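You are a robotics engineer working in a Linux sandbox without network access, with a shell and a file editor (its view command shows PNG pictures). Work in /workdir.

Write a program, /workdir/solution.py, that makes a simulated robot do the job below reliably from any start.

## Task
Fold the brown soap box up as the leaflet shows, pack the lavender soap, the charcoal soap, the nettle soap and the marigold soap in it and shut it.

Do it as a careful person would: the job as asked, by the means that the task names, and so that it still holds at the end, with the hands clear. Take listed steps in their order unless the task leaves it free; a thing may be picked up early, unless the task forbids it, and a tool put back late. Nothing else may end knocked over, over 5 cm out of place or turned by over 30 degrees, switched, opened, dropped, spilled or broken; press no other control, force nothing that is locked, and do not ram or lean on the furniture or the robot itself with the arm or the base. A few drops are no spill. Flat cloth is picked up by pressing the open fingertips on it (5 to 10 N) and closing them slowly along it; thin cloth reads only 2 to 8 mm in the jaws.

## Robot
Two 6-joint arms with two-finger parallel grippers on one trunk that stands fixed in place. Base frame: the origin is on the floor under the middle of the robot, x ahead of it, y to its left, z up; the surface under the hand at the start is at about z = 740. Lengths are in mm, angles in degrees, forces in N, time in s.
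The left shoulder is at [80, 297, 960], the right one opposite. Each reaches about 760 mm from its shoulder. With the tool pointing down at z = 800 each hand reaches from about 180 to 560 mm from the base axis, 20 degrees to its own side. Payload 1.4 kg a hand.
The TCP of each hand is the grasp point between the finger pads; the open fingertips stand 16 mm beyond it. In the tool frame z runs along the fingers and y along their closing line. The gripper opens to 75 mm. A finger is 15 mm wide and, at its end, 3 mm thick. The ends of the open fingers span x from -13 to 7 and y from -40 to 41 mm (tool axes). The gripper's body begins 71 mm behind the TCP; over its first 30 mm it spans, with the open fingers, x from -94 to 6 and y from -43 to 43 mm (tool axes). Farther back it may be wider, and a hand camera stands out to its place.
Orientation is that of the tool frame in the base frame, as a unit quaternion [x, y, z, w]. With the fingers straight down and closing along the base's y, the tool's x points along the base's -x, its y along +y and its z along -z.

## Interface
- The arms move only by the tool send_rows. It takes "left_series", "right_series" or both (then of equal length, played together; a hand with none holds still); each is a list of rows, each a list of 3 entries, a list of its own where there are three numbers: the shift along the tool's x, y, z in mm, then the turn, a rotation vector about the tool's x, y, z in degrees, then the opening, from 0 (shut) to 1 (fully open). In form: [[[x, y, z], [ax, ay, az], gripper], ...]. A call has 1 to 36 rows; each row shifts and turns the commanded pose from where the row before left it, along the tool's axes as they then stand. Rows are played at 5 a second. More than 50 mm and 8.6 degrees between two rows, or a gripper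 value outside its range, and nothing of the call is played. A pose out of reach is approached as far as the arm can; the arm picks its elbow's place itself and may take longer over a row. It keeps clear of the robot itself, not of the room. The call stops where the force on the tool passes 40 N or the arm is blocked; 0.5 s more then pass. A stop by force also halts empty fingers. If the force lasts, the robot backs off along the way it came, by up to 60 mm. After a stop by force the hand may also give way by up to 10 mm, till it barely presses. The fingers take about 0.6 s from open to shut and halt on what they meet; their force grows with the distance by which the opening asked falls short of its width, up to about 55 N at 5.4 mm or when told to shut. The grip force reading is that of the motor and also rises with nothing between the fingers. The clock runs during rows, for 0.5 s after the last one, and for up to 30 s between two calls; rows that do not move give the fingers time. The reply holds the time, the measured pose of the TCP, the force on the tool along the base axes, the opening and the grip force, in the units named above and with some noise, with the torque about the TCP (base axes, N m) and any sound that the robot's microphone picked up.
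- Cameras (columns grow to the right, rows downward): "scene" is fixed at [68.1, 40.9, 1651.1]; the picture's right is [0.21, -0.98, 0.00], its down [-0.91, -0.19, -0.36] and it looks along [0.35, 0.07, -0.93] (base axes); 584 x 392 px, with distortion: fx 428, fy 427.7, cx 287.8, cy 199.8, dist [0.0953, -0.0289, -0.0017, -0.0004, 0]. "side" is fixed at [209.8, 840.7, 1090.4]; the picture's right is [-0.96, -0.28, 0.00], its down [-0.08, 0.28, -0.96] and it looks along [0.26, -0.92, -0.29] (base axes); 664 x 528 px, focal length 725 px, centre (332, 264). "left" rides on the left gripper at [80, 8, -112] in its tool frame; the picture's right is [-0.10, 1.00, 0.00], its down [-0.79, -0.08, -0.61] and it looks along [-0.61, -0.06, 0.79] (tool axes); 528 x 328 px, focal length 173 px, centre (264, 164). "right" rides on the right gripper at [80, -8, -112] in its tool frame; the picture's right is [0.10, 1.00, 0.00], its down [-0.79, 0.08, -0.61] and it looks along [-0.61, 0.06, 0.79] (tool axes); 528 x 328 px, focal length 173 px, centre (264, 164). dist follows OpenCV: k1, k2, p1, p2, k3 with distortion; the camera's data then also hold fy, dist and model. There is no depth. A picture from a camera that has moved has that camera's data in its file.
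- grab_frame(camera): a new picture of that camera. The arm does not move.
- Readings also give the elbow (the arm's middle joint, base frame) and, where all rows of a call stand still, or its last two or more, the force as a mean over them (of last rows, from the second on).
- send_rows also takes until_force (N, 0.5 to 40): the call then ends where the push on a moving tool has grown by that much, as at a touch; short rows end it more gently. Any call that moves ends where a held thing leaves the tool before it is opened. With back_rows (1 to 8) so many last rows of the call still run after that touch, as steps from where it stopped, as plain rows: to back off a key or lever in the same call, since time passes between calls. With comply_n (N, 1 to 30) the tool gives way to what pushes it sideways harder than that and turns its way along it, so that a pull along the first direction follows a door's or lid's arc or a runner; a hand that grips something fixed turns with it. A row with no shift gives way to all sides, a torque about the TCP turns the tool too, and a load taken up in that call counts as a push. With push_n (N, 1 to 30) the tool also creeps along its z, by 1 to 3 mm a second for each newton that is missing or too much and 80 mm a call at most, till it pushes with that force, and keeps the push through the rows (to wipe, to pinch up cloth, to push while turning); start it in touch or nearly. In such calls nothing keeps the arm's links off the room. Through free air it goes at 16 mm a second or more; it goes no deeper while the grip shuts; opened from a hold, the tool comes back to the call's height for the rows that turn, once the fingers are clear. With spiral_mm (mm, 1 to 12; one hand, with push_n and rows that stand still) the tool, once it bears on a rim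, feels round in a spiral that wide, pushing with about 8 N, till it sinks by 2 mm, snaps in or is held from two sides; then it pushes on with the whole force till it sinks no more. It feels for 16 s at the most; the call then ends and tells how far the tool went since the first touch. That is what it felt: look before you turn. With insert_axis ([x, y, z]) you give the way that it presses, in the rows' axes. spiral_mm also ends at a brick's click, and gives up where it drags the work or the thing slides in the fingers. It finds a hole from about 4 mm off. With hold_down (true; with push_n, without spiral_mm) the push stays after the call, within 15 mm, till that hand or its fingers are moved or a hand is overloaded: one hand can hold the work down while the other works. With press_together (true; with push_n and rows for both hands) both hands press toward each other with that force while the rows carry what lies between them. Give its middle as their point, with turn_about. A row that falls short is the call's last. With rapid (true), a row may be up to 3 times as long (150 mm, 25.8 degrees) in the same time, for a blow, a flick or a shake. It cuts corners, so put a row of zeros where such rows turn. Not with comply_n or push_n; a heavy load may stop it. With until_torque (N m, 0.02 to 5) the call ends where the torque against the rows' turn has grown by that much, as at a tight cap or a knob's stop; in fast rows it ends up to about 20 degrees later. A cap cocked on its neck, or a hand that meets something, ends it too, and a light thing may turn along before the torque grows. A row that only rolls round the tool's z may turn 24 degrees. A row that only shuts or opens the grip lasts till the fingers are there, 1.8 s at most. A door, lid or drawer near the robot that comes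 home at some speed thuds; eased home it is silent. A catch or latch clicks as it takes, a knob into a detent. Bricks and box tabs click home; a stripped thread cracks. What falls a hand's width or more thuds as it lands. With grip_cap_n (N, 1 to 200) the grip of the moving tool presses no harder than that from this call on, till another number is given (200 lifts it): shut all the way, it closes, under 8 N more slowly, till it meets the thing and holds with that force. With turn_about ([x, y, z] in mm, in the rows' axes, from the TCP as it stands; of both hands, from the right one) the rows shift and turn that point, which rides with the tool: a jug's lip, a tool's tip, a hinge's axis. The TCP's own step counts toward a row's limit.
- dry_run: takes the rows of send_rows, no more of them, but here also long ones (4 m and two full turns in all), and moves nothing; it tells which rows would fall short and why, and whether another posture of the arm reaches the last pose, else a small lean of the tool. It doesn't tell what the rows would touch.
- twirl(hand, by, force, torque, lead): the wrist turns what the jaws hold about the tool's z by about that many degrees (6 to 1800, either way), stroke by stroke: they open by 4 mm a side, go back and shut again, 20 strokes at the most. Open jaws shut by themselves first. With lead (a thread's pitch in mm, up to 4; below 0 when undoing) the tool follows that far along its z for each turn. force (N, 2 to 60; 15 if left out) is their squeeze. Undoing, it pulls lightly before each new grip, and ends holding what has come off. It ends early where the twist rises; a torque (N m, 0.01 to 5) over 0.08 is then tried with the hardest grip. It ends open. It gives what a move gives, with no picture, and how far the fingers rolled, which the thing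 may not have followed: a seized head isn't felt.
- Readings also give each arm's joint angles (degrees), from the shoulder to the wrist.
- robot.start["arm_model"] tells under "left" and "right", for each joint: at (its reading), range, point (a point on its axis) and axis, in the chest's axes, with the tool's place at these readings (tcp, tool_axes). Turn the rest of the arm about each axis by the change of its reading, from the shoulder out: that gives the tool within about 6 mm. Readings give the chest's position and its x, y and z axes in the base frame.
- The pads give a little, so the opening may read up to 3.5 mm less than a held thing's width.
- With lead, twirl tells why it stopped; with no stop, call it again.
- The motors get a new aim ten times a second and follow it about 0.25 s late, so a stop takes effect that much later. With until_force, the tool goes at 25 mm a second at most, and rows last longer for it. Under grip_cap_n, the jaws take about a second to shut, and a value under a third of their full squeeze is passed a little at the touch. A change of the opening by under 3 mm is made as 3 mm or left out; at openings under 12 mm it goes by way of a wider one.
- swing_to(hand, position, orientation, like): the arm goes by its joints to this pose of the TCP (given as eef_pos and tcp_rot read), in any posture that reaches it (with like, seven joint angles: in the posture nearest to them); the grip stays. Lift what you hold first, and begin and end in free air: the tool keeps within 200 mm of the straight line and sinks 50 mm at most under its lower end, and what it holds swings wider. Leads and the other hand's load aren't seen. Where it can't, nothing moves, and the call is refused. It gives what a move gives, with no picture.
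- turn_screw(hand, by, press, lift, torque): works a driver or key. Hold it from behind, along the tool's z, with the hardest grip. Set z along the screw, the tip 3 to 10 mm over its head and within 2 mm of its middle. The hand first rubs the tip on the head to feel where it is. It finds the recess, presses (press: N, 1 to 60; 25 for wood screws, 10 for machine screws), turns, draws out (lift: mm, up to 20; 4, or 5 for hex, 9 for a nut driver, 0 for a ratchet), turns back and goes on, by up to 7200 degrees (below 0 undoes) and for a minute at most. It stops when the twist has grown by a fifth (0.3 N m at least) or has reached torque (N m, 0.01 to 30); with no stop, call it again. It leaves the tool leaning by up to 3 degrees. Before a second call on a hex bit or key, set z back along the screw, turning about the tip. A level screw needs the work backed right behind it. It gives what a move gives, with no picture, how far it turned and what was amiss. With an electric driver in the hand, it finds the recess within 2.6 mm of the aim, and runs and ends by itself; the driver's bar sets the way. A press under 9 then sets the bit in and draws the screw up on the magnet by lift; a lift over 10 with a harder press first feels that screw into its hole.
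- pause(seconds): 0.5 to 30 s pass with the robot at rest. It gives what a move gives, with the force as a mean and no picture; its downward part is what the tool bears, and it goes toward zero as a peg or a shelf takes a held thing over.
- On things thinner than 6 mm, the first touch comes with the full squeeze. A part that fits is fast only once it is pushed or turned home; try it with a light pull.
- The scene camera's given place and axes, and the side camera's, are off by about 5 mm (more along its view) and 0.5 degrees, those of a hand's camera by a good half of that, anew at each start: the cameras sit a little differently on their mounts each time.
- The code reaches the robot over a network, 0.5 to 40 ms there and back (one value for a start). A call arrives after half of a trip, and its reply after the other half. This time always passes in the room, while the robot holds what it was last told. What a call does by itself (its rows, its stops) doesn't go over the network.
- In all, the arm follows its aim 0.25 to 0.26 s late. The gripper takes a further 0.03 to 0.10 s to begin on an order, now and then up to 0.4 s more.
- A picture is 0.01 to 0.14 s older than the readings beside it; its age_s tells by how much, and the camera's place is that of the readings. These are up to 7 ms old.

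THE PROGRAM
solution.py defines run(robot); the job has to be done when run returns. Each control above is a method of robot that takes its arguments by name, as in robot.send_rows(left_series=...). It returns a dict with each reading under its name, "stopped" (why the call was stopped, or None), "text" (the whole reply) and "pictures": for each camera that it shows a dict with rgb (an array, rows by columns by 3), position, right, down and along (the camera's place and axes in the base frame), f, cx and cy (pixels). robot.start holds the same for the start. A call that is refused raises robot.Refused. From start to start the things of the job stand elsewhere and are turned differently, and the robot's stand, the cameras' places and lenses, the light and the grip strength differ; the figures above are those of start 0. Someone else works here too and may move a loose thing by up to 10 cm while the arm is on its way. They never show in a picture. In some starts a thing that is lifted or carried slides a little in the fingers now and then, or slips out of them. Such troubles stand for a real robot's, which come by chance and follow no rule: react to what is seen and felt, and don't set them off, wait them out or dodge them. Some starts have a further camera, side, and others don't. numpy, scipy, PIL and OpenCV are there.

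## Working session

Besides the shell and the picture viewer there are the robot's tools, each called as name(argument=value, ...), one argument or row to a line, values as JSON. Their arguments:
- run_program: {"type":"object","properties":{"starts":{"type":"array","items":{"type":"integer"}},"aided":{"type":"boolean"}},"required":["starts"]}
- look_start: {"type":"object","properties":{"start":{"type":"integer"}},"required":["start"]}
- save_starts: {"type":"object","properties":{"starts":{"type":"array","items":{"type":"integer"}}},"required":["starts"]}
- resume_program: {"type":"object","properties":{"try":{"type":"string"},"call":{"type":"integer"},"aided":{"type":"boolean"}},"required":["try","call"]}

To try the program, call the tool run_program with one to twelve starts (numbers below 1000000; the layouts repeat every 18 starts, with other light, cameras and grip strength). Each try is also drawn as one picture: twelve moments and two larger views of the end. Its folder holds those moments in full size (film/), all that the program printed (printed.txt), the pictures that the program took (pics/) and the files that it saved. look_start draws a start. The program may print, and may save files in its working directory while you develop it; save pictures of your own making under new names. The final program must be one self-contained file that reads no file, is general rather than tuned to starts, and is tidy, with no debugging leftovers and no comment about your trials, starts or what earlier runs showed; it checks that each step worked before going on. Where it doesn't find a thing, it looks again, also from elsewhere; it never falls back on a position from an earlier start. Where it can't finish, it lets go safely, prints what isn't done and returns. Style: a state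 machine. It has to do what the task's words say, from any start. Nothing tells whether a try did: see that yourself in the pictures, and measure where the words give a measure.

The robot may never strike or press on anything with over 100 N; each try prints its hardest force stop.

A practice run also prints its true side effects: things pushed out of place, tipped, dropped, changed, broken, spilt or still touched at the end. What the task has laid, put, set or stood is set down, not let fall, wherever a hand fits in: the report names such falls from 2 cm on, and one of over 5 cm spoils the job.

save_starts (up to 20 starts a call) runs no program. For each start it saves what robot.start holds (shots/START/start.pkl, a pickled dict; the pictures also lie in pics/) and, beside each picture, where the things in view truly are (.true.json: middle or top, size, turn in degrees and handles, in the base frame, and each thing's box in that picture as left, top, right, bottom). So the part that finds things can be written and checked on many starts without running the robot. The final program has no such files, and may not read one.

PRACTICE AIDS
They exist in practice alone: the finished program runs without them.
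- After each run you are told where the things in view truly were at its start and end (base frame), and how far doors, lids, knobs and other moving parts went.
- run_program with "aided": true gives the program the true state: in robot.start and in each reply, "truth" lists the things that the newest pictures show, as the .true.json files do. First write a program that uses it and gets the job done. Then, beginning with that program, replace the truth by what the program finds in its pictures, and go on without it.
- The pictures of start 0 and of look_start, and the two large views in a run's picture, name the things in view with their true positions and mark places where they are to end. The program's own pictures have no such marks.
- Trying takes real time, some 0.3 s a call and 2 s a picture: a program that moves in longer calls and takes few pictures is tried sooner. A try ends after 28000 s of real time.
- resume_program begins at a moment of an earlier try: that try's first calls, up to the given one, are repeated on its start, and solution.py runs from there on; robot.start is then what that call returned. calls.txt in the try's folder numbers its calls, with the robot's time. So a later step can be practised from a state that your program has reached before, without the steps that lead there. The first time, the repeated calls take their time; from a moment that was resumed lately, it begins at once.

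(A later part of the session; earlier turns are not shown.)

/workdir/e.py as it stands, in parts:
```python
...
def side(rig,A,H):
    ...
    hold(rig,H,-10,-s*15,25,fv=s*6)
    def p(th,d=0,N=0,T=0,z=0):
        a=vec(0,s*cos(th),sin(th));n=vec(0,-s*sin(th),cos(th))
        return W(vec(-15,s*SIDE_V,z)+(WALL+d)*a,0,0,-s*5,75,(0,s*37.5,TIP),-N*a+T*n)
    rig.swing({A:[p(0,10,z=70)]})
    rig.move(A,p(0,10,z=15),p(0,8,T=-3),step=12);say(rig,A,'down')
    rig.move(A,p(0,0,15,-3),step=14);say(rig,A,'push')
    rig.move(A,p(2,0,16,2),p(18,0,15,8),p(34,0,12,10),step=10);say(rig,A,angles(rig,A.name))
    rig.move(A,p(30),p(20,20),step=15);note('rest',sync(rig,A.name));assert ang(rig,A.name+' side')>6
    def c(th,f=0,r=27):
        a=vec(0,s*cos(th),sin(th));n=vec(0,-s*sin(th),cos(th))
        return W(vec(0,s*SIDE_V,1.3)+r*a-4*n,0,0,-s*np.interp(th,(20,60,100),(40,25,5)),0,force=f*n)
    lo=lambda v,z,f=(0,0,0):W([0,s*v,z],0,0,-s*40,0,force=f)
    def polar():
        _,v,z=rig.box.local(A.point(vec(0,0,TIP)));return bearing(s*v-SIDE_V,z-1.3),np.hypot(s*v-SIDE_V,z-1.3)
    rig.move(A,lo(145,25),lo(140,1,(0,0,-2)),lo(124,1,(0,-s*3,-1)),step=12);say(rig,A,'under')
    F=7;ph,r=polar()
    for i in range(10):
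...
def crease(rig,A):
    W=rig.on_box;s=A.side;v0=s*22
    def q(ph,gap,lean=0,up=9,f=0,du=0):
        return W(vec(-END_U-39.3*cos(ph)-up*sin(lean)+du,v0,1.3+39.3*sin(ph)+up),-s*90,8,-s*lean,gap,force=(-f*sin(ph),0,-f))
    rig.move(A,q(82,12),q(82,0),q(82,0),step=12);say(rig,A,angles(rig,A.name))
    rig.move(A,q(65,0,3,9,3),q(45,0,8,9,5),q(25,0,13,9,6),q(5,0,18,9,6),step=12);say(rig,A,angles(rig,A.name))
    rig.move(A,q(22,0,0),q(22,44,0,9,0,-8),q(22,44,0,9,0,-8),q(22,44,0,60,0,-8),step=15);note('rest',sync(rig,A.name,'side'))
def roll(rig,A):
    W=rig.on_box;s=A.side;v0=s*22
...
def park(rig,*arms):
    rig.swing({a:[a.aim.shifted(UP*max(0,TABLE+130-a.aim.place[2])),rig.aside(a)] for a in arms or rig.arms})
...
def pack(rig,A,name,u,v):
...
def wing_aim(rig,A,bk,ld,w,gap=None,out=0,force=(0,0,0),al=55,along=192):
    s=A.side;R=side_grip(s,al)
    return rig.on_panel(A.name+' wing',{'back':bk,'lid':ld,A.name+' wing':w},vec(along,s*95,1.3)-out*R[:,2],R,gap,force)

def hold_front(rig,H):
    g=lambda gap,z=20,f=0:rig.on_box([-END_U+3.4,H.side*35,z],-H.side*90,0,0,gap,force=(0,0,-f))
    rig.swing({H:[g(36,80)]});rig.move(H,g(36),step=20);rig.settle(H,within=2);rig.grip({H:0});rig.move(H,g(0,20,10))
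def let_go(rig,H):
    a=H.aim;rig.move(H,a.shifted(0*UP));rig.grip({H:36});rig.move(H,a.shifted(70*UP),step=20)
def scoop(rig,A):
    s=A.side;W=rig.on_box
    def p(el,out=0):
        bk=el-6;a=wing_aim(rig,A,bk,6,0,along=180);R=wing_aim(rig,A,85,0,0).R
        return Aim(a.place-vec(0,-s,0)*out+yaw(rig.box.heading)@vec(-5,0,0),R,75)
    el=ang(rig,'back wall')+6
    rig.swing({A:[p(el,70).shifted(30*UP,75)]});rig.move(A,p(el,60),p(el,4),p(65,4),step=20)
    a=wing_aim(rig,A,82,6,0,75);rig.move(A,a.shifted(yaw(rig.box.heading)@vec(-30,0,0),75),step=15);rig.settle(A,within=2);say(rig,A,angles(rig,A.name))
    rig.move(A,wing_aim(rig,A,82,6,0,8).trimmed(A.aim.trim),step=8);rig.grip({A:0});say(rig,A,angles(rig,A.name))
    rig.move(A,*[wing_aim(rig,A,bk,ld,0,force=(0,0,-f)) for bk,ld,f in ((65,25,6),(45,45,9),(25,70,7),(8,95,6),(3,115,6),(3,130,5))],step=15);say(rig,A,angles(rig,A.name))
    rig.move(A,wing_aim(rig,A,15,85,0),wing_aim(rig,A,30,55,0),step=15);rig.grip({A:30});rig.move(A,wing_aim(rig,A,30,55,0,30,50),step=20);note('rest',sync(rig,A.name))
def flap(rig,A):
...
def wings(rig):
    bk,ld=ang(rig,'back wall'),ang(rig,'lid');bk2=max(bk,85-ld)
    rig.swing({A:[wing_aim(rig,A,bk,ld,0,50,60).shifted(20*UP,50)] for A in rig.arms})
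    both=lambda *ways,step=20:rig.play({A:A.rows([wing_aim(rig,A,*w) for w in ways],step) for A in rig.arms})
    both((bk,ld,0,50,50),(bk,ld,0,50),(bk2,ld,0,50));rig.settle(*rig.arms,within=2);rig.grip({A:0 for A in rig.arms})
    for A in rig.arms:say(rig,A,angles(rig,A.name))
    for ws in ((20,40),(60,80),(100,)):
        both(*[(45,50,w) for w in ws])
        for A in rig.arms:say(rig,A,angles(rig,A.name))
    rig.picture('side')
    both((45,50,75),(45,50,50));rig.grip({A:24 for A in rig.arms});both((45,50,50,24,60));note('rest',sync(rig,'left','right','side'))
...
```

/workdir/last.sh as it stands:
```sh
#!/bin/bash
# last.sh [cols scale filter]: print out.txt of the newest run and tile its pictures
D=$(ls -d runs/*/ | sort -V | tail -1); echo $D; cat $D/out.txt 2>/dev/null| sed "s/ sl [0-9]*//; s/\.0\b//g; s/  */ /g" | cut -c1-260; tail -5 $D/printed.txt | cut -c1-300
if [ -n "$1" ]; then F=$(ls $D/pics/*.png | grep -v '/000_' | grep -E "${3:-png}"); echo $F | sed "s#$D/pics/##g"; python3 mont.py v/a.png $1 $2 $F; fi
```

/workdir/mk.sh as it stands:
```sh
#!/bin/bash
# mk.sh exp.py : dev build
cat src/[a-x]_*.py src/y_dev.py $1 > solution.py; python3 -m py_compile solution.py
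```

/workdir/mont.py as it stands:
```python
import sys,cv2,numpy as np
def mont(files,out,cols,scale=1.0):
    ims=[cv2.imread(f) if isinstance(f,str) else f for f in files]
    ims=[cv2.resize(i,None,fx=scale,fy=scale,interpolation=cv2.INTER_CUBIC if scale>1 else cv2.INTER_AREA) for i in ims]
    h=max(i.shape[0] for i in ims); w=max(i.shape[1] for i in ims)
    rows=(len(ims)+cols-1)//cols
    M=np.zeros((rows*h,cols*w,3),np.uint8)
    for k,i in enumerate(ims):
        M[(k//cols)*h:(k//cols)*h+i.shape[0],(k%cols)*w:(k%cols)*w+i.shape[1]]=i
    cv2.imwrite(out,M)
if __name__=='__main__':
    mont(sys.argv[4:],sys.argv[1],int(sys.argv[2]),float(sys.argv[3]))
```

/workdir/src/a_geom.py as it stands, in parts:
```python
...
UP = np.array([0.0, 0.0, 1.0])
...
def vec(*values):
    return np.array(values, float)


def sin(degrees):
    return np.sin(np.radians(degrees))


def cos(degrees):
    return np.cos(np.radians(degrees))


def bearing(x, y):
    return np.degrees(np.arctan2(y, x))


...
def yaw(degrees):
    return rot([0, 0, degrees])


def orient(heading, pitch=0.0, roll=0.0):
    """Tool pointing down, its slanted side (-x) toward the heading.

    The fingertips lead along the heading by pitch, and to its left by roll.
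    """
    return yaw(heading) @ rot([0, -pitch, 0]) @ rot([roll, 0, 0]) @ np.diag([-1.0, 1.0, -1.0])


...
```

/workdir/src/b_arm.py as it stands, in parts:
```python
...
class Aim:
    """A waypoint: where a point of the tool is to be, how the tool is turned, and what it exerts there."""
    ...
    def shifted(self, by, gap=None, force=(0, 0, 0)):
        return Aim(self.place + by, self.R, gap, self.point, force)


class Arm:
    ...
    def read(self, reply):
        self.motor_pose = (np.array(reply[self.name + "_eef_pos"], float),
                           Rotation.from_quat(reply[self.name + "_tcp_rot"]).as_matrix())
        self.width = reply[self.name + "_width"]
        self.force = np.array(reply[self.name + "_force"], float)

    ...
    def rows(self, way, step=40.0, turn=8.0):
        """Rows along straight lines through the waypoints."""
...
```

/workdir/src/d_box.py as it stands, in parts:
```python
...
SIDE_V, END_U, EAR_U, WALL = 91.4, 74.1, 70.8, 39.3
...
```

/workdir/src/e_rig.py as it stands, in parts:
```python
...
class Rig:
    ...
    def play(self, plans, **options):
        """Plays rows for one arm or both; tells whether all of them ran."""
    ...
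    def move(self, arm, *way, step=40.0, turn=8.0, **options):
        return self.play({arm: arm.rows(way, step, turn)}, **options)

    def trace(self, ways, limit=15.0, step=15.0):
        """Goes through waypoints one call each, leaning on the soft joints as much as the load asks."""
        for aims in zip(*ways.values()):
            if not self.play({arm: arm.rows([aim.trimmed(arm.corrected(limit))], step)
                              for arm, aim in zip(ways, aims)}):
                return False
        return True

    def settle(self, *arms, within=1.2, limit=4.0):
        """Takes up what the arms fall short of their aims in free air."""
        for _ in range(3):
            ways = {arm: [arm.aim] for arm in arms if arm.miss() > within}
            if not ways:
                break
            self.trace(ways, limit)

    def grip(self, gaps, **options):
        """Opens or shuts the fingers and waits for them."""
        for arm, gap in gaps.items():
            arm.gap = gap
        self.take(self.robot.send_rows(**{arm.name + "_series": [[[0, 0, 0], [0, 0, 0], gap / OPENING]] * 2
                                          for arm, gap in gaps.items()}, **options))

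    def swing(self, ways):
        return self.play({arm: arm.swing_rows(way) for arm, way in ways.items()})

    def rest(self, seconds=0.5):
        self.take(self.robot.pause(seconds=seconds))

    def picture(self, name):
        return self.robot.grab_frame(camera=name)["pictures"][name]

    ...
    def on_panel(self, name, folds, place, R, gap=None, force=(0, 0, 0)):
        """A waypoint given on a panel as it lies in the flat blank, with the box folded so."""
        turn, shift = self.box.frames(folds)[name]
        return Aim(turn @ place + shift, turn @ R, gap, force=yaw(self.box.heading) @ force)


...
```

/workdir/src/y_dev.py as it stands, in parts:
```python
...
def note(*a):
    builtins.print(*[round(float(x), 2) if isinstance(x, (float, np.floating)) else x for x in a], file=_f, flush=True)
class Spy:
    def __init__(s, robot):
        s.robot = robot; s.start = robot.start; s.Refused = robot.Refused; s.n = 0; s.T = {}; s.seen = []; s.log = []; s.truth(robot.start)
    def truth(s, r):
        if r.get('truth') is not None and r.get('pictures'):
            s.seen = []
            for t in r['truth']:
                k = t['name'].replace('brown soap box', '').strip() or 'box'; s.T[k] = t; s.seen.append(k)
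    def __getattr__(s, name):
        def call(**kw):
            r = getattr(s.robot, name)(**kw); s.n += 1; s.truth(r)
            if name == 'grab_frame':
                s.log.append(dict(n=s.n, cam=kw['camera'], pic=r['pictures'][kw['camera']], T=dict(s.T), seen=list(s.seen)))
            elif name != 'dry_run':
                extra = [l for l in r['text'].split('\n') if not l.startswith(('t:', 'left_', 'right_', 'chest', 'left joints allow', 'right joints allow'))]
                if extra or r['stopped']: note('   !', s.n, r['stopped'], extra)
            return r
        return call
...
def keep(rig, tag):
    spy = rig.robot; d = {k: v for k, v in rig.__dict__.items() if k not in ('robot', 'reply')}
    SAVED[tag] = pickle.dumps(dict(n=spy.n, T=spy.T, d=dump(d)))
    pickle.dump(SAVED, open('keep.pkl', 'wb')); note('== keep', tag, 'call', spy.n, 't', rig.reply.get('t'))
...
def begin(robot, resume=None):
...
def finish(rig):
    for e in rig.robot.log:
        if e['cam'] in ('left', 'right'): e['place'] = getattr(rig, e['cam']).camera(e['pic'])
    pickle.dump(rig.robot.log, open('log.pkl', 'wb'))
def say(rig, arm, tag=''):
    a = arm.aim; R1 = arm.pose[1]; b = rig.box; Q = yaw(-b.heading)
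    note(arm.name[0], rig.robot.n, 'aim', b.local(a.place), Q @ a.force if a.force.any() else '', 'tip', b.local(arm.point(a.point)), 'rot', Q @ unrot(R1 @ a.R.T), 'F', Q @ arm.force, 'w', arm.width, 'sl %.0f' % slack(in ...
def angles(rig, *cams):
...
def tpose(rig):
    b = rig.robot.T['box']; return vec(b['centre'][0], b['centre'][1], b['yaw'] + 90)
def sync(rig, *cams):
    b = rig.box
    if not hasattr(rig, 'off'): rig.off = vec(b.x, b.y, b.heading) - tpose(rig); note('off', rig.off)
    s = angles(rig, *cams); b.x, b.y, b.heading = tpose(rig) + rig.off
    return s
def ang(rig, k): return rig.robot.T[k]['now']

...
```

View /workdir/v/a.png

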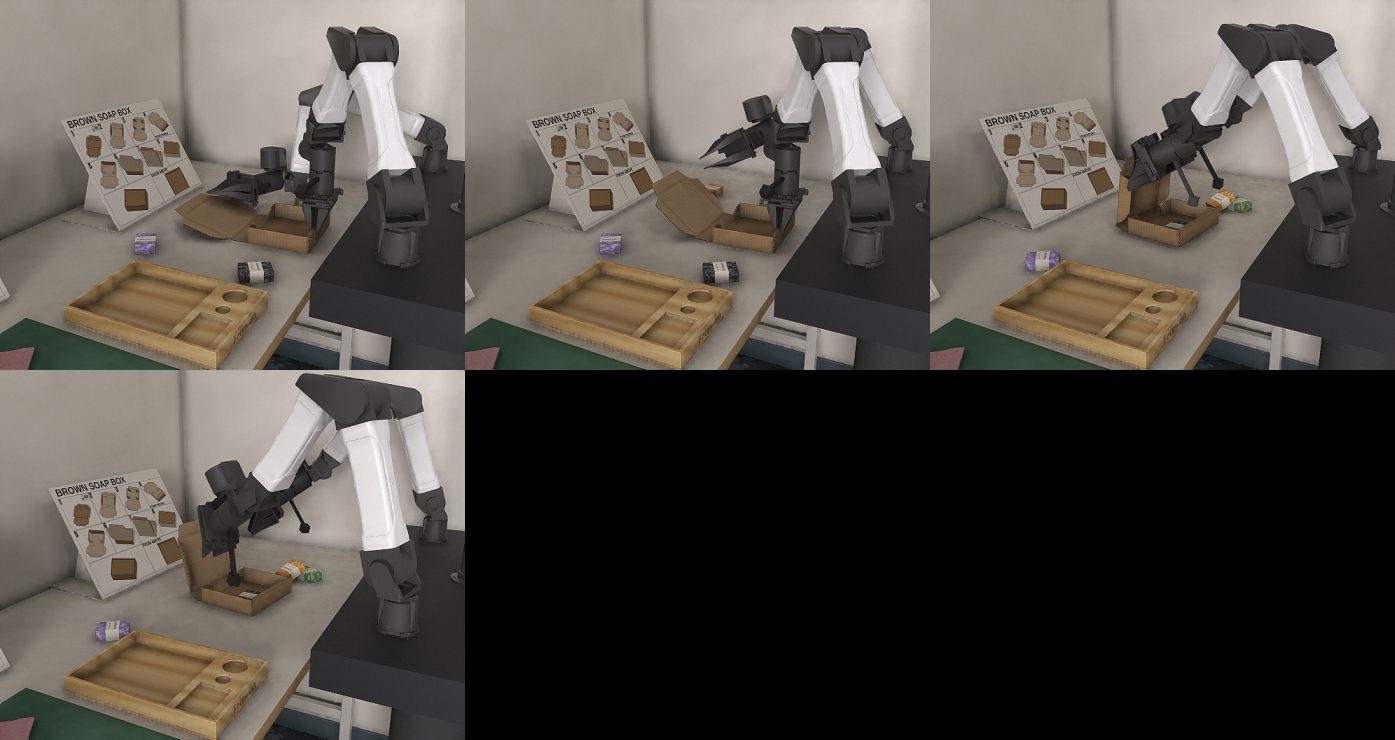

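```bash
cd /workdir
python3 - <<'E'
s=open('src/y_dev.py').read()
s=s.replace("'right joints allow'))]","'right joints allow', 'stops so far'))]")
s=s.replace("note('   !', s.n, r['stopped'], extra)","""note('   !', s.n, r['stopped'], extra)
                if STRICT and (r['stopped'] or 'out of reach' in r['text']): raise Abort()""")
s=s.replace("class Spy:","STRICT = True\nclass Abort(Exception): pass\nclass Spy:")
s+='''
def trial(robot, resume, body):
    rig = begin(robot, resume)
    try: body(rig, *rig.arms)
    except Abort: note('ABORT', angles(rig, 'side', 'scene') if 'side' in robot.start['pictures'] else '')
    finally: finish(rig)
'''
open('src/y_dev.py','w').write(s)
s=open('x4.py').read()
s=s.replace("[-END_U+3.4,H.side*35,z],-H.side*90,0,0,gap","[-END_U+3.4,H.side*60,z],-H.side*90,20,0,gap")
s=s.replace("note('rest',sync(rig,A.name))\ndef flap","note('rest',sync(rig,A.name,'side'))\ndef flap")
s=s.replace("rig.grip({A:0});say(rig,A,angles(rig,A.name))\n    for w in ((25","rig.grip({A:0});say(rig,A,angles(rig,A.name));assert A.width>1\n    for w in ((25")
s=s.replace("rig.move(A,wing_aim(rig,A,15,85,0),wing_aim(rig,A,30,55,0),step=15);rig.grip({A:30});rig.move(A,wing_aim(rig,A,30,55,0,30,50),step=20)","rig.move(A,wing_aim(rig,A,15,85,0),wing_aim(rig,A,30,60,0),step=15);rig.grip({A:30});rig.move(A,wing_aim(rig,A,30,60,0,30,50),step=20)")
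open('x4.py','w').write(s)
E
cat > e9.py <<'E'
def body(rig,L,R):
    hold_front(rig,L);scoop(rig,R);rig.rest();keep(rig,'scoop')
    flap(rig,R);park(rig,R);let_go(rig,L);park(rig)
    rig.rest();keep(rig,'flap')
    pack(rig,R,'marigold',34,-44);pack(rig,L,'lavender',34,42);pack(rig,R,'nettle',-23,-44);pack(rig,L,'charcoal',-23,42)
    rig.rest();note(sync(rig,'side','scene'));keep(rig,'packed')
    wings(rig)
    rig.rest();keep(rig,'wings')
def run(robot): trial(robot,('050_start9','lid'),body)
E
cat x1.py x4.py e9.py > e.py; ./mk.sh e.py
```

```text
(no output)
```

resume_program(
  try="050_start9",
  call=382,
  aided=true,
)

```text
start 9: the program crashed; ended at 454 s after 29 calls; force stops 0; side effects: soap box front is still touched; soap box inner is still touched; picture: runs/053_start9/film.png
truly, at the start (base frame, mm): brown soap box middle [374.0, 34.0, 741.0], turned -86.0 degrees; lavender soap middle [606.0, 240.0, 752.0], turned -57.0 degrees; brown soap box inside top [376.0, 34.0, 743.0], turned -86.0 degrees; charcoal soap middle [328.0, 259.0, 752.0], turned 31.0 degrees; nettle soap middle [359.0, -174.0, 752.0], turned 147.0 degrees; marigold soap middle [561.0, -206.0, 752.0], turned 85.0 degrees; brown soap box right front ear middle [287.0, -84.0, 741.0], turned to 0.0 degrees (shut 90.0, open 0.0); brown soap box right side middle [382.0, -77.0, 741.0], turned to 0.0 degrees (shut 90.0, open 0.0); brown soap box left front ear middle [271.0, 138.0, 741.0], turned to 0.0 degrees (shut 90.0, open 0.0); brown soap box front wall middle [280.0, 27.0, 741.0], turned to -0.0 degrees (shut 90.0, open 0.0); brown soap box wall top middle [258.0, 25.0, 741.0], turned to -0.0 degrees (shut 90.0, open 0.0); brown soap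 box left side middle [366.0, 145.0, 741.0], turned to 0.0 degrees (shut 90.0, open 0.0); brown soap box inner wall middle [235.0, 24.0, 741.0], turned to -0.0 degrees (shut 90.0, open 0.0); brown soap box right back ear middle [475.0, -70.0, 741.0], turned to 0.0 degrees (shut 90.0, open 0.0); brown soap box back wall middle [467.0, 41.0, 741.0], turned to -0.0 degrees (shut 90.0, open 0.0); brown soap box left back ear middle [459.0, 151.0, 741.0], turned to 0.0 degrees (shut 90.0, open 0.0)
truly, at the end (base frame, mm): brown soap box middle [345.0, 18.0, 741.0], turned -88.0 degrees; lavender soap middle [606.0, 240.0, 752.0], turned -57.0 degrees; brown soap box inside top [346.0, 18.0, 743.0], turned -88.0 degrees; charcoal soap middle [328.0, 259.0, 752.0], turned 31.0 degrees; nettle soap middle [359.0, -174.0, 752.0], turned 147.0 degrees; marigold soap middle [561.0, -206.0, 752.0], turned 85.0 degrees; brown soap box inner wall middle [277.0, 16.0, 762.0], turned to 94.8 degrees (shut 90.0, open 0.0); brown soap box front wall middle [270.0, 16.0, 761.0], turned to 89.9 degrees (shut 90.0, open 0.0); brown soap box wall top middle [274.0, 16.0, 781.0], turned to 85.9 degrees (shut 90.0, open 0.0); brown soap box left side middle [342.0, 110.0, 761.0], turned to 89.9 degrees (shut 90.0, open 0.0); brown soap box lid flap middle [463.0, 22.0, 910.0], turned to -0.0 degrees (shut 90.0, open 0.0); brown soap box right lid wing middle [461.0, -80.0, 829.0], turned to 1.0 degrees (shut 90.0, open 0.0); brown soap box lid middle [458.0, 22.0, 826.0], turned to 63.5 degrees (shut 90.0, open 0.0); brown soap box left back ear middle [413.0, 90.0, 761.0], turned to 90.5 degrees (shut 90.0, open 0.0); brown soap box right back ear middle [417.0, -49.0, 761.0], turned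 to 91.7 degrees (shut 90.0, open 0.0); brown soap box back wall middle [437.0, 21.0, 749.0], turned to 23.3 degrees (shut 90.0, open 0.0)
truly, parts that move: brown soap box right front ear turns from 90 (shut) to 0 (open) degrees: 0 at the start, 0 to 0 on the way, 0 at the end; brown soap box right side turns from 90 (shut) to 0 (open) degrees: 0 at the start, 0 to 89.9 on the way, 89.9 at the end; brown soap box left front ear turns from 90 (shut) to 0 (open) degrees: 0 at the start, 0 to 0 on the way, 0 at the end; brown soap box front wall turns from 90 (shut) to 0 (open) degrees: -0 at the start, -0 to 90.5 on the way, 89.9 at the end; brown soap box wall top turns from 90 (shut) to 0 (open) degrees: -0 at the start, -0 to 86 on the way, 85.9 at the end; brown soap box left side turns from 90 (shut) to 0 (open) degrees: 0 at the start, 0 to 89.9 on the way, 89.9 at the end; brown soap box inner wall turns from 90 (shut) to 0 (open) degrees: -0 at the start, -0 to 94.8 on the way, 94.8 at the end; brown soap box right back ear turns from 90 (shut) to 0 (open) degrees: 0 at the start, 0 to 91.7 on the way, 91.7 at the end
Traceback (most recent call last):
  File "solution.py", line 964, in run
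    def run(robot): trial(robot,('050_start9','lid'),body)
                    ~~~~~^^^^^^^^^^^^^^^^^^^^^^^^^^^^^^^^^
  File "solution.py", line 761, in trial
    try: body(rig, *rig.arms)
         ~~~~^^^^^^^^^^^^^^^^
  File "solution.py", line 958, in body
    flap(rig,R);park(rig,R);let_go(rig,L);park(rig)
    ~~~~^^^^^^^
  File "solution.py", line 940, in flap
    rig.move(A,p(bk,ld,0,40,80),p(bk,ld,0,40),step=20);rig.settle(A,within=2);rig.grip({A:0});say(rig,A,angles(rig,A.name));assert A.width>1
                                                                                                                                   ^^^^^^^^^
AssertionError
```

```bash
cd /workdir; ./last.sh 3 0.6 side
```

```text
runs/053_start9/
r 394 aim [ 52.3 -95. 118.8] tip [ 53.4 -95.2 120.6] rot [ 0.1 -0.4 0.1] F [0.8 1.6 1.2] w 75 [FW=90 IW=95 LBE=90 LS=90 L=11 RBE=92 RLW=2 RS=90 WT=86 box=343,17,742/1/0]
r 397 aim [ 82.3 -95. 118.8] tip [ 84.9 -94.7 120.2] rot [-0. -0.5 -0.3] F [-0.3 0. -0.3] w 2 [L=10 RLW=0]
r 399 aim [ 59.7 -95. 60.8] [ 0. 0. -5.] tip [ 61.8 -92.3 60.1] rot [ 0.8 0.1 -0.4] F [ 2.1 -3. 6.7] w 2 [L=133 RLW=1 box=344,18,741/2/0]
rest [L=64 box=345,18,741/2/0]
== keep scoop call 405 t 448.3
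r 411 aim [179.5 -42. 134.5] tip [181.6 -40.2 139.5] rot [ 8.1 -14.3 -0. ] F [-1.2 0.6 -0.2] w 0 [BW=23]
    ~~~~^^^^^^^
  File "solution.py", line 940, in flap
    rig.move(A,p(bk,ld,0,40,80),p(bk,ld,0,40),step=20);rig.settle(A,within=2);rig.grip({A:0});say(rig,A,angles(rig,A.name));assert A.width>1
                                                                                                                                   ^^^^^^^^^
AssertionError
461_side.png
```

```bash
cd /workdir; python3 - <<'E'
s=open('x4.py').read()
s=s.replace("ang(rig,'back wall')","back(rig)")
s+='''
def back(rig):
    T=rig.robot.T;l=T['lid'];return float(np.degrees(np.arctan2(l['centre'][2]-741.3,(vec(*l['centre'][:2])-tpose(rig)[:2])@vec(cos(tpose(rig)[2]),sin(tpose(rig)[2]))-END_U)))-bearing(39.3+68.8*cos(l['now']),68.8*sin(l['now']))
'''
open('x4.py','w').write(s)
E
cat > e9.py <<'E'
def body(rig,L,R):
    note(back(rig))
    flap(rig,R);park(rig,R);let_go(rig,L);park(rig)
    rig.rest();keep(rig,'flap')
    pack(rig,R,'marigold',34,-44);pack(rig,L,'lavender',34,42);pack(rig,R,'nettle',-23,-44);pack(rig,L,'charcoal',-23,42)
    rig.rest();note(sync(rig,'side','scene'));keep(rig,'packed')
    wings(rig)
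    rig.rest();keep(rig,'wings')
def run(robot): trial(robot,('053_start9','scoop'),body)
E
cat x1.py x4.py e9.py > e.py; ./mk.sh e.py
```

```text
(no output)
```

resume_program(
  try="053_start9",
  call=405,
  aided=true,
)

```text
start 9: the program ran to its end; ended at 601 s after 133 calls; force stops 0; side effects: soap box right dust is still touched; soap box left dust is still touched; soap box flap is still touched; picture: runs/054_start9/film.png
truly, at the start (base frame, mm): brown soap box middle [374.0, 34.0, 741.0], turned -86.0 degrees; lavender soap middle [606.0, 240.0, 752.0], turned -57.0 degrees; brown soap box inside top [376.0, 34.0, 743.0], turned -86.0 degrees; charcoal soap middle [328.0, 259.0, 752.0], turned 31.0 degrees; nettle soap middle [359.0, -174.0, 752.0], turned 147.0 degrees; marigold soap middle [561.0, -206.0, 752.0], turned 85.0 degrees; brown soap box right front ear middle [287.0, -84.0, 741.0], turned to 0.0 degrees (shut 90.0, open 0.0); brown soap box right side middle [382.0, -77.0, 741.0], turned to 0.0 degrees (shut 90.0, open 0.0); brown soap box left front ear middle [271.0, 138.0, 741.0], turned to 0.0 degrees (shut 90.0, open 0.0); brown soap box front wall middle [280.0, 27.0, 741.0], turned to -0.0 degrees (shut 90.0, open 0.0); brown soap box wall top middle [258.0, 25.0, 741.0], turned to -0.0 degrees (shut 90.0, open 0.0); brown soap box left side middle [366.0, 145.0, 741.0], turned to 0.0 degrees (shut 90.0, open 0.0); brown soap box inner wall middle [235.0, 24.0, 741.0], turned to -0.0 degrees (shut 90.0, open 0.0); brown soap box right back ear middle [475.0, -70.0, 741.0], turned to 0.0 degrees (shut 90.0, open 0.0); brown soap box back wall middle [467.0, 41.0, 741.0], turned to -0.0 degrees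 (shut 90.0, open 0.0); brown soap box left back ear middle [459.0, 151.0, 741.0], turned to 0.0 degrees (shut 90.0, open 0.0)
truly, at the end (base frame, mm): brown soap box middle [327.0, 18.0, 741.0], turned -90.0 degrees; lavender soap middle [361.0, 59.0, 755.0], turned -90.0 degrees; brown soap box inside top [329.0, 18.0, 743.0], turned -90.0 degrees; charcoal soap middle [304.0, 61.0, 755.0], turned -91.0 degrees; nettle soap middle [303.0, -27.0, 755.0], turned -90.0 degrees; marigold soap middle [367.0, -14.0, 755.0], turned -90.0 degrees; brown soap box right lid wing middle [425.0, -70.0, 823.0], turned to 85.6 degrees (shut 90.0, open 0.0); brown soap box left lid wing middle [425.0, 106.0, 823.0], turned to 87.1 degrees (shut 90.0, open 0.0); brown soap box right back ear middle [397.0, -51.0, 761.0], turned to 91.6 degrees (shut 90.0, open 0.0); brown soap box left back ear middle [403.0, 88.0, 761.0], turned to 77.7 degrees (shut 90.0, open 0.0); brown soap box lid middle [440.0, 18.0, 820.0], turned to 75.0 degrees (shut 90.0, open 0.0); brown soap box lid flap middle [427.0, 18.0, 896.0], turned to 62.5 degrees (shut 90.0, open 0.0); brown soap box right side middle [327.0, -73.0, 761.0], turned to 89.9 degrees (shut 90.0, open 0.0); brown soap box left side middle [327.0, 110.0, 761.0], turned to 88.4 degrees (shut 90.0, open 0.0); brown soap box back wall middle [420.0, 18.0, 746.0], turned to 14.3 degrees (shut 90.0, open 0.0); brown soap box wall top middle [256.0, 18.0, 781.0], turned to 85.2 degrees (shut 90.0, open 0.0)
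truly, parts that move: brown soap box right front ear turns from 90 (shut) to 0 (open) degrees: 0 at the start, 0 to 0 on the way, 0 at the end; brown soap box right side turns from 90 (shut) to 0 (open) degrees: 0 at the start, 0 to 89.9 on the way, 89.9 at the end; brown soap box left front ear turns from 90 (shut) to 0 (open) degrees: 0 at the start, 0 to 0 on the way, 0 at the end; brown soap box front wall turns from 90 (shut) to 0 (open) degrees: -0 at the start, -0 to 90.5 on the way, 89.2 at the end; brown soap box wall top turns from 90 (shut) to 0 (open) degrees: -0 at the start, -0 to 86.4 on the way, 85.2 at the end; brown soap box left side turns from 90 (shut) to 0 (open) degrees: 0 at the start, 0 to 89.9 on the way, 88.4 at the end; brown soap box inner wall turns from 90 (shut) to 0 (open) degrees: -0 at the start, -0 to 94.8 on the way, 93.7 at the end; brown soap box right back ear turns from 90 (shut) to 0 (open) degrees: 0 at the start, 0 to 91.7 on the way, 91.6 at the end
```

```bash
cd /workdir; ./last.sh 3 0.6 side
```

```text
runs/054_start9/
23.96
r 410 aim [116.6 -42. 165.7] tip [115.2 -41.6 162.5] rot [0.1 0.4 0.1] F [ 0.1 0.2 -0.4] w 2 [BW=23 FW=90 IW=95 LBE=90 LS=90 L=65 LF=-1 RBE=92 RLW=1 WT=86 box=345,18,742/2/0]
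r 412 aim [141.6 -42. 161.2] tip [135.6 -41. 153.7] rot [ 0.2 3. -0.3] F [2.6 0. 0.7] w 2 [BW=12 L=68 LF=27 box=345,18,741/2/0]
r 414 aim [172.8 -42. 142.3] tip [167. -40.5 138. ] rot [ 0.4 3.2 -0.4] F [-0.9 -1.1 2.1] w 2 [BW=5 L=60 LF=61]
r 416 aim [205.6 -42. 107.5] tip [202.3 -37.5 110.6] rot [1.1 2.6 0.4] F [-5.9 -2.7 6.9] w 2.2 [BW=-0 L=48 LF=95 box=346,20,741/3/0]
r 418 aim [224. -42. 74.6] tip [225.4 -28.1 96.6] rot [2.6 0.5 2.4] F [-9.5 -3.5 11.6] w 4.2 [BW=-4 FW=89 L=42 LF=115 box=356,25,742/4/1]
r 420 aim [231.6 -42. 54. ] tip [228. -13.7 110. ] rot [ 5.1 -5.2 6.9] F [-9.4 -3.4 14.4] w 5.5 [BW=-10 L=56 LF=120 box=371,32,747/8/3]
rest [IW=94 L=64 LF=63 RS=90 box=353,22,743/2/1]
== keep flap call 432 t 475.9
r 440 aim [ 200.6 -234.5 11. ] tip [ 201.8 -234.6 11.5] rot [-0.1 -0.2 0.2] F [ 6.9 1.2 -1.5] w 75 
r 441 aim [ 200.6 -234.5 11. ] tip [ 201.3 -235.2 11. ] rot [-0. 0.1 0.2] F [12.5 0.2 -0.1] w 45.2 
24.5
r 446 aim [ 34. -44. 87.6] tip [ 35.3 -43.9 88.2] rot [ 0. -0. 0.1] F [-0.1 0.2 -0.2] w 45.2 
r 452 aim [ 34. -44. 13.6] [ 0. 0. -2.] tip [ 32.5 -41.9 12.1] rot [ 0.2 -0.1 0.1] F [-4. -4.6 1.1] w 45.2 
[BW=10 WT=85 box=347,17,741/1/0]
marigold [ 40.5 -31.6 15. ] 1.17 0
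l 465 aim [262.2 219.2 11. ] tip [261.6 220. 9.7] rot [-0.1 0.1 -0.1] F [ 6.4 -0.5 -2.8] w 74.5 
l 466 aim [262.2 219.2 11. ] tip [261.1 219.7 10.8] rot [-0. 0.1 0.1] F [ 2.9 -0.2 0.4] w 45.2 
23.4
l 471 aim [34. 42. 87.6] tip [32.5 42.2 86.8] rot [ 0.1 0.3 -0.3] F [ 0. 0.8 -0.6] w 45.2 
l 475 aim [34. 42. 13.6] [ 0. 0. -2.] tip [35.1 41.6 19.6] rot [-0.4 -0.5 0. ] F [-0.2 0.8 5.6] w 45.2 
[LBE=76]
lavender [33.6 41.5 15. ] 1.17 0
r 487 aim [ 9.2 -191.2 11. ] tip [ 9. -191.9 10.4] rot [0.2 0.3 0. ] F [-5.4 -0.6 1.6] w 75 
r 488 aim [ 9.2 -191.2 11. ] tip [ 9.3 -192.5 10.2] rot [0.1 0.1 0. ] F [-0.3 0.1 -0.5] w 45 
23.8
r 493 aim [-23. -44. 87.6] tip [-22.7 -44.2 86. ] rot [-0.2 0.1 0. ] F [ 0.6 0.5 -1.3] w 45 
r 499 aim [-23. -44. 13.6] [ 0. 0. -2.] tip [-24.6 -43.6 12.7] rot [0. 0.2 0.2] F [ 0.5 -0.6 4.4] w 45 
[]
nettle [-23.7 -45.7 15. ] 0.17 0
l 507 aim [-15.5 242.3 11. ] tip [-15.5 241.4 10.5] rot [-0.2 0.1 0. ] F [-0.1 -0.1 1.1] w 75 
l 508 aim [-15.5 242.3 11. ] tip [-16.9 242.4 9.8] rot [0.2 0.2 0.2] F [-1.4 0.6 0.8] w 45.2 
23.3
l 513 aim [-23. 42. 87.6] tip [-24.6 43.1 85.7] rot [0.3 0.2 0.1] F [ 1.1 -0.1 1.9] w 45.2 
l 516 aim [-23. 42. 13.6] [ 0. 0. -2.] tip [-23.3 43.3 14.3] rot [-0.2 0. 0.2] F [-1.9 0.8 3.8] w 45.2 
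[]
charcoal [-23.4 43.3 15. ] 0.17 0
[]
== keep packed call 523 t 587
l 530 aim [117.6 95. 93.7] tip [117.7 95.2 94.5] rot [ 0.3 -0.3 0. ] F [ 1.4 -0.6 -0.9] w 2 [BW=12 L=73 RLW=-0 box=346,18,742/1/0]
r 531 aim [117.6 -95. 93.7] tip [117.4 -95.2 92.9] rot [-0. -0.4 0.2] F [0.3 0.2 0.7] w 2 []
l 533 aim [ 89.5 93. 106.9] tip [ 89.9 94.9 102.7] rot [-0. 0.2 -0.5] F [2.9 1.7 1.9] w 2 [BW=21 LBE=77 LLW=39 LS=88 L=74 RLW=39 box=338,19,742/1/0]
r 534 aim [ 89.5 -93. 106.9] tip [ 88.4 -90.6 99.5] rot [-0.2 0.3 0.5] F [-3.1 -2.2 -0.8] w 2 []
l 536 aim [ 86.5 87.8 106.6] tip [ 87. 89.2 105.4] rot [-0.3 0.4 -0.1] F [-0.3 1.5 1.7] w 2 [BW=22 LBE=78 LLW=80 L=72 RLW=78 box=337,19,743/0/1]
r 537 aim [ 86.5 -87.8 106.6] tip [ 84.2 -88.4 101.3] rot [-0.5 0.6 0.7] F [ 1.2 -1. 1.8] w 2 []
 ! 538 stopped in row 3 (left hand): the arm was blocked (arm near the other arm); the commanded pose is now the measured one ['stopped in row 3 (left hand): the arm was blocked (arm near the other arm); the commanded pose is now the measured one']
ABORT 
479_side.png 484_side.png 583_side.png
```

```bash
cd /workdir
python3 - <<'E'
s=open('x4.py').read()
i=s.index("    for ws in ((20,40)");j=s.index("def back(")
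s=s[:i]+'''    def each(*ways,step=20,force=(0,0,0)):
        rig.play({A:A.rows([wing_aim(rig,A,bk,ld,w[k],force=force) for bk,ld,*w in ways],step) for k,A in enumerate(rig.arms)})
        for A in rig.arms:say(rig,A,angles(rig,A.name))
    each((45,50,20,20),(45,50,45,45),(45,50,70,70))
    each((45,50,95,45),(45,50,120,25));each((45,50,70,70),(45,50,45,95),(45,50,25,120))
    each((45,50,58,58),(70,22,58,58),(92,0,58,58));each((70,10,58,58),(55,22,58,58))
    rig.grip({A:20 for A in rig.arms});both((55,22,58,20,70));note('rest',sync(rig,'left','right','side'))
def close(rig):
    def p(A,bk,ld,w,f=0,out=0,push=0):
        s=A.side;a=rig.on_panel(A.name+' wing',{'back':bk,'lid':ld,A.name+' wing':w},vec(203,s*105,-3-out),np.eye(3))
        el=bk+ld
        return Aim(a.place,orient(rig.box.heading,10,-s*28),0,force=yaw(rig.box.heading)@vec(-push*sin(el),-s*f,push*cos(el)))
    bk,ld=back(rig),ang(rig,'lid');w0={A:ang(rig,A.name+' lid wing') for A in rig.arms}
    rig.swing({A:[p(A,bk,ld,w0[A],0,15).shifted(vec(0,A.side*30,20),0)] for A in rig.arms})
    rig.play({A:A.rows([p(A,bk,ld,w0[A],0,6)],15) for A in rig.arms});rig.settle(*rig.arms,within=2)
    for w in ((bk+4,ld+2,70,2.5),(bk+8,ld+4,88,4.5),(55,30,100,6),(66,40,100,6,0,.5),(77,50,100,6,0,.7),(86,60,100,6,0,1),(89,70,98,6,0,1)):
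        rig.trace({A:[p(A,*w)] for A in rig.arms},4)
        for A in rig.arms:say(rig,A,angles(rig,A.name))
        if w[0] in(55,77,89):rig.picture('side')
    rig.play({A:A.rows([p(A,89,70,98,0,0),p(A,89,70,90,0,12),p(A,89,70,90,0,25).shifted(40*UP)],15) for A in rig.arms});note('rest',sync(rig,'left','right','side'))
'''+s[j:]
open('x4.py','w').write(s)
E
cat > e9.py <<'E'
def body(rig,L,R):
    wings(rig)
    rig.rest();keep(rig,'wings')
    close(rig)
    rig.rest();keep(rig,'close')
def run(robot): trial(robot,('054_start9','packed'),body)
E
cat x1.py x4.py e9.py > e.py; ./mk.sh e.py
```

```text
(no output)
```

resume_program(
  try="054_start9",
  call=523,
  aided=true,
)

```text
start 9: the program ran to its end; ended at 629 s after 62 calls; force stops 0; side effects: soap box lid is still touched; picture: runs/055_start9/film.png
truly, at the start (base frame, mm): brown soap box middle [374.0, 34.0, 741.0], turned -86.0 degrees; lavender soap middle [606.0, 240.0, 752.0], turned -57.0 degrees; brown soap box inside top [376.0, 34.0, 743.0], turned -86.0 degrees; charcoal soap middle [328.0, 259.0, 752.0], turned 31.0 degrees; nettle soap middle [359.0, -174.0, 752.0], turned 147.0 degrees; marigold soap middle [561.0, -206.0, 752.0], turned 85.0 degrees; brown soap box right front ear middle [287.0, -84.0, 741.0], turned to 0.0 degrees (shut 90.0, open 0.0); brown soap box right side middle [382.0, -77.0, 741.0], turned to 0.0 degrees (shut 90.0, open 0.0); brown soap box left front ear middle [271.0, 138.0, 741.0], turned to 0.0 degrees (shut 90.0, open 0.0); brown soap box front wall middle [280.0, 27.0, 741.0], turned to -0.0 degrees (shut 90.0, open 0.0); brown soap box wall top middle [258.0, 25.0, 741.0], turned to -0.0 degrees (shut 90.0, open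 0.0); brown soap box left side middle [366.0, 145.0, 741.0], turned to 0.0 degrees (shut 90.0, open 0.0); brown soap box inner wall middle [235.0, 24.0, 741.0], turned to -0.0 degrees (shut 90.0, open 0.0); brown soap box right back ear middle [475.0, -70.0, 741.0], turned to 0.0 degrees (shut 90.0, open 0.0); brown soap box back wall middle [467.0, 41.0, 741.0], turned to -0.0 degrees (shut 90.0, open 0.0); brown soap box left back ear middle [459.0, 151.0, 741.0], turned to 0.0 degrees (shut 90.0, open 0.0)
truly, at the end (base frame, mm): brown soap box middle [268.0, 44.0, 741.0], turned -80.0 degrees; lavender soap middle [296.0, 89.0, 755.0], turned -77.0 degrees; brown soap box inside top [270.0, 44.0, 743.0], turned -80.0 degrees; charcoal soap middle [239.0, 82.0, 755.0], turned -82.0 degrees; nettle soap middle [376.0, -186.0, 752.0], turned 132.0 degrees; marigold soap middle [308.0, 19.0, 755.0], turned -81.0 degrees; brown soap box left lid wing middle [310.0, 151.0, 812.0], turned to 35.1 degrees (shut 90.0, open 0.0); brown soap box right lid wing middle [343.0, -44.0, 812.0], turned to 35.4 degrees (shut 90.0, open 0.0); brown soap box left back ear middle [330.0, 125.0, 761.0], turned to 81.1 degrees (shut 90.0, open 0.0); brown soap box lid middle [334.0, 55.0, 815.0], turned to 99.5 degrees (shut 90.0, open 0.0); brown soap box right side middle [283.0, -46.0, 761.0], turned to 91.0 degrees (shut 90.0, open 0.0); brown soap box left side middle [253.0, 135.0, 761.0], turned to 88.6 degrees (shut 90.0, open 0.0); brown soap box lid flap middle [278.0, 46.0, 867.0], turned to 61.9 degrees (shut 90.0, open 0.0); brown soap box right back ear middle [351.0, -12.0, 760.0], turned to 85.2 degrees (shut 90.0, open 0.0); brown soap box back wall middle [358.0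, 59.0, 751.0], turned to 27.6 degrees (shut 90.0, open 0.0); brown soap box wall top middle [198.0, 32.0, 781.0], turned to 85.2 degrees (shut 90.0, open 0.0)
truly, parts that move: brown soap box right front ear turns from 90 (shut) to 0 (open) degrees: 0 at the start, 0 to 0 on the way, 0 at the end; brown soap box right side turns from 90 (shut) to 0 (open) degrees: 0 at the start, 0 to 92 on the way, 91 at the end; brown soap box left front ear turns from 90 (shut) to 0 (open) degrees: 0 at the start, 0 to 0 on the way, 0 at the end; brown soap box front wall turns from 90 (shut) to 0 (open) degrees: -0 at the start, -0 to 90 on the way, 89.2 at the end; brown soap box wall top turns from 90 (shut) to 0 (open) degrees: -0 at the start, -0 to 86.4 on the way, 85.2 at the end; brown soap box left side turns from 90 (shut) to 0 (open) degrees: 0 at the start, 0 to 90.1 on the way, 88.6 at the end; brown soap box inner wall turns from 90 (shut) to 0 (open) degrees: -0 at the start, -0 to 94.8 on the way, 93.7 at the end; brown soap box right back ear turns from 90 (shut) to 0 (open) degrees: 0 at the start, 0 to 91.7 on the way, 85.2 at the end
```

```bash
cd /workdir; ./last.sh 3 0.6 side
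```

```text
runs/055_start9/
l 529 aim [117.6 95. 93.7] tip [117.3 96.4 93.9] rot [-0. -0.1 0.2] F [ 0.9 -1. -0.2] w 2 [BW=11 LBE=76 LS=90 L=74 LF=63 RBE=83 RS=92 WT=85 box=345,18,742/1/0]
r 530 aim [117.6 -95. 93.7] tip [117.3 -95.9 93. ] rot [-0. -0.2 0.2] F [-0.4 0.4 -0.2] w 2 []
l 532 aim [ 86.9 89.3 106.7] tip [ 88.1 91. 104.2] rot [ 0. 0.1 -0.1] F [-2.9 3.5 -1.1] w 2 [BW=21 LBE=77 LLW=70 LS=88 RBE=84 RLW=68 RS=91 box=339,19,742/0/0]
r 533 aim [ 86.9 -89.3 106.7] tip [ 87.2 -88.8 100.7] rot [-0.2 0.2 0.1] F [ 1.5 -2.5 -1.2] w 2 []
l 535 aim [ 87.5 82. 106.7] tip [ 66. 44.2 106.6] rot [-1.9 2.5 -7.6] F [-17.2 -0.9 1.6] w 3.5 [BW=20 LLW=87 L=70 LF=59 RLW=59 box=342,-57,742/20/1]
r 536 aim [ 91.4 -94.2 107.1] tip [ 121.3 -123.5 100.3] rot [ -0.3 2.3 -12.8] F [16. -3.5 -2. ] w 3.2 []
l 538 aim [ 91.4 94.2 107.1] tip [122.9 124.9 106.4] rot [ 0.5 2. 12.8] F [18.6 1.6 -4.4] w 3 [BW=21 LBE=78 LLW=61 L=68 RLW=86 box=340,97,743/-21/1]
r 539 aim [ 87.5 -81.9 106.7] tip [ 61.9 -45.6 102. ] rot [2. 2.6 7.5] F [-16.1 -2.7 0.7] w 3 []
l 541 aim [ 62.6 90.9 118.9] tip [ 65.7 92.4 113.3] rot [-0.6 0.7 0.7] F [ 1.6 -0.9 -6.1] w 2 [BW=22 LLW=58 L=66 LF=62 RLW=58 box=311,17,745/1/3]
r 542 aim [ 62.6 -90.9 118.9] tip [ 65.8 -89.5 111.2] rot [ 0.2 0.3 -0.4] F [ 4.2 1. -2.1] w 2 [box=311,18,745/1/3]
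l 544 aim [107.1 90.9 111.7] tip [108. 92. 108.3] rot [-0.4 0.6 0.8] F [-3.3 2. 0.1] w 2 [LLW=60 L=52 box=329,18,744/0/2]
r 545 aim [107.1 -90.9 111.7] tip [106.4 -91.2 107. ] rot [ 0.2 0.2 -0.8] F [-8. -3.4 -0.8] w 2 []
rest [BW=10 LLW=46 L=61 RLW=45 box=329,19,741/0/0]
== keep wings call 551 t 612.4
l 558 aim [116.1 96.7 102.2] [-0. -2.5 0. ] tip [116.3 94.1 101.1] rot [-0.3 -0.1 -0.4] F [10. -1.6 -1.4] w 0 [BW=16 LLW=50 L=71 RLW=47 box=328,18,741/0/0]
r 559 aim [116.1 -96.7 102.2] [0. 2.5 0. ] tip [117. -95.4 99.8] rot [ 0.2 0.3 -0. ] F [ 4. -2.1 -0.2] w 0 [RLW=46]
l 561 aim [103.4 91.3 105. ] [ 0. -4.5 0. ] tip [100.7 75. 110.7] rot [-2.5 -0.3 -1.3] F [ 3.4 -0.7 -0.2] w 0 [BW=22 LLW=46 L=76 RLW=45 box=326,24,741/3/0]
r 562 aim [103.4 -91.3 105. ] [-0. 4.5 0. ] tip [103.6 -78.3 110.4] rot [ 2.2 -1.1 1.2] F [ 8.6 2. -1.4] w 0 []
l 564 aim [ 85.4 87.3 124.4] [-0. -6. 0.] tip [ 86.3 79.1 128.9] rot [-2.3 -0.9 -0.6] F [ 2.2 -0.8 0.2] w 0 [BW=23 L=81 box=324,25,741/2/0]
r 565 aim [ 85.4 -87.3 124.4] [0. 6. 0.] tip [ 88.2 -78.8 128.6] rot [ 2.1 -1. 0.9] F [ 1.5 -1.2 -2.7] w 0 []
l 568 aim [ 47. 87.3 118. ] [-0.5 -6. -0.1] tip [ 46.7 83.4 117.7] rot [-1. 1.2 -0.4] F [ 2.9 -0.1 -0.4] w 0 [L=100]
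r 569 aim [ 47. -87.3 118. ] [-0.5 6. -0.1] tip [ 45.5 -83.5 121.2] rot [0.9 0.3 0.1] F [ 5.6 0.6 -0.6] w 0 []
l 571 aim [13.7 87.3 99.6] [-0.6 -6. -0.4] tip [ 15.2 83.1 103.3] rot [-1.4 -0.1 -0.4] F [ 7.6 -0.9 -1.1] w 0 [BW=24 LBE=79 LLW=42 L=115 RBE=85]
r 572 aim [ 13.7 -87.3 99.6] [-0.6 6. -0.4] tip [ 17.4 -84.4 100.8] rot [ 0.8 -0.6 -0.1] F [ 7.3 1.2 -2.1] w 0 []
l 575 aim [-8.2 87.3 74.7] [-0.6 -6. -0.8] tip [ 4.1 78.9 82.8] rot [-2.6 -2.7 -0.3] F [-0.8 0.2 2. ] w 0 [BW=27 LBE=81 LLW=20 L=119 RLW=24 box=312,32,741/7/0]
r 576 aim [ -8.2 -87.3 74.7] [-0.6 6. -0.8] tip [ 6.6 -77.4 88.5] rot [ 2.5 -2.7 -0.1] F [ 1.9 -0.7 5. ] w 0 []
l 578 aim [-15.7 88. 54.9] [-0.4 -6. -0.9] tip [-8.4 81.8 62.4] rot [-1.6 -1.4 -0.1] F [1.6 0.9 3.1] w 0 [BW=28 LLW=27 LS=89 L=117 RLW=32 box=268,44,741/10/0]
r 579 aim [-15.7 -88. 54.9] [-0.4 6. -0.9] tip [ -5.9 -69.8 66. ] rot [ 3.9 -2.2 0.6] F [ 1.8 -1.1 3.3] w 0 []
rest [LLW=35 L=100 RLW=35]
== keep close call 585 t 628.5
615_side.png 632_side.png 639_side.png 646_side.png 650_side.png
```

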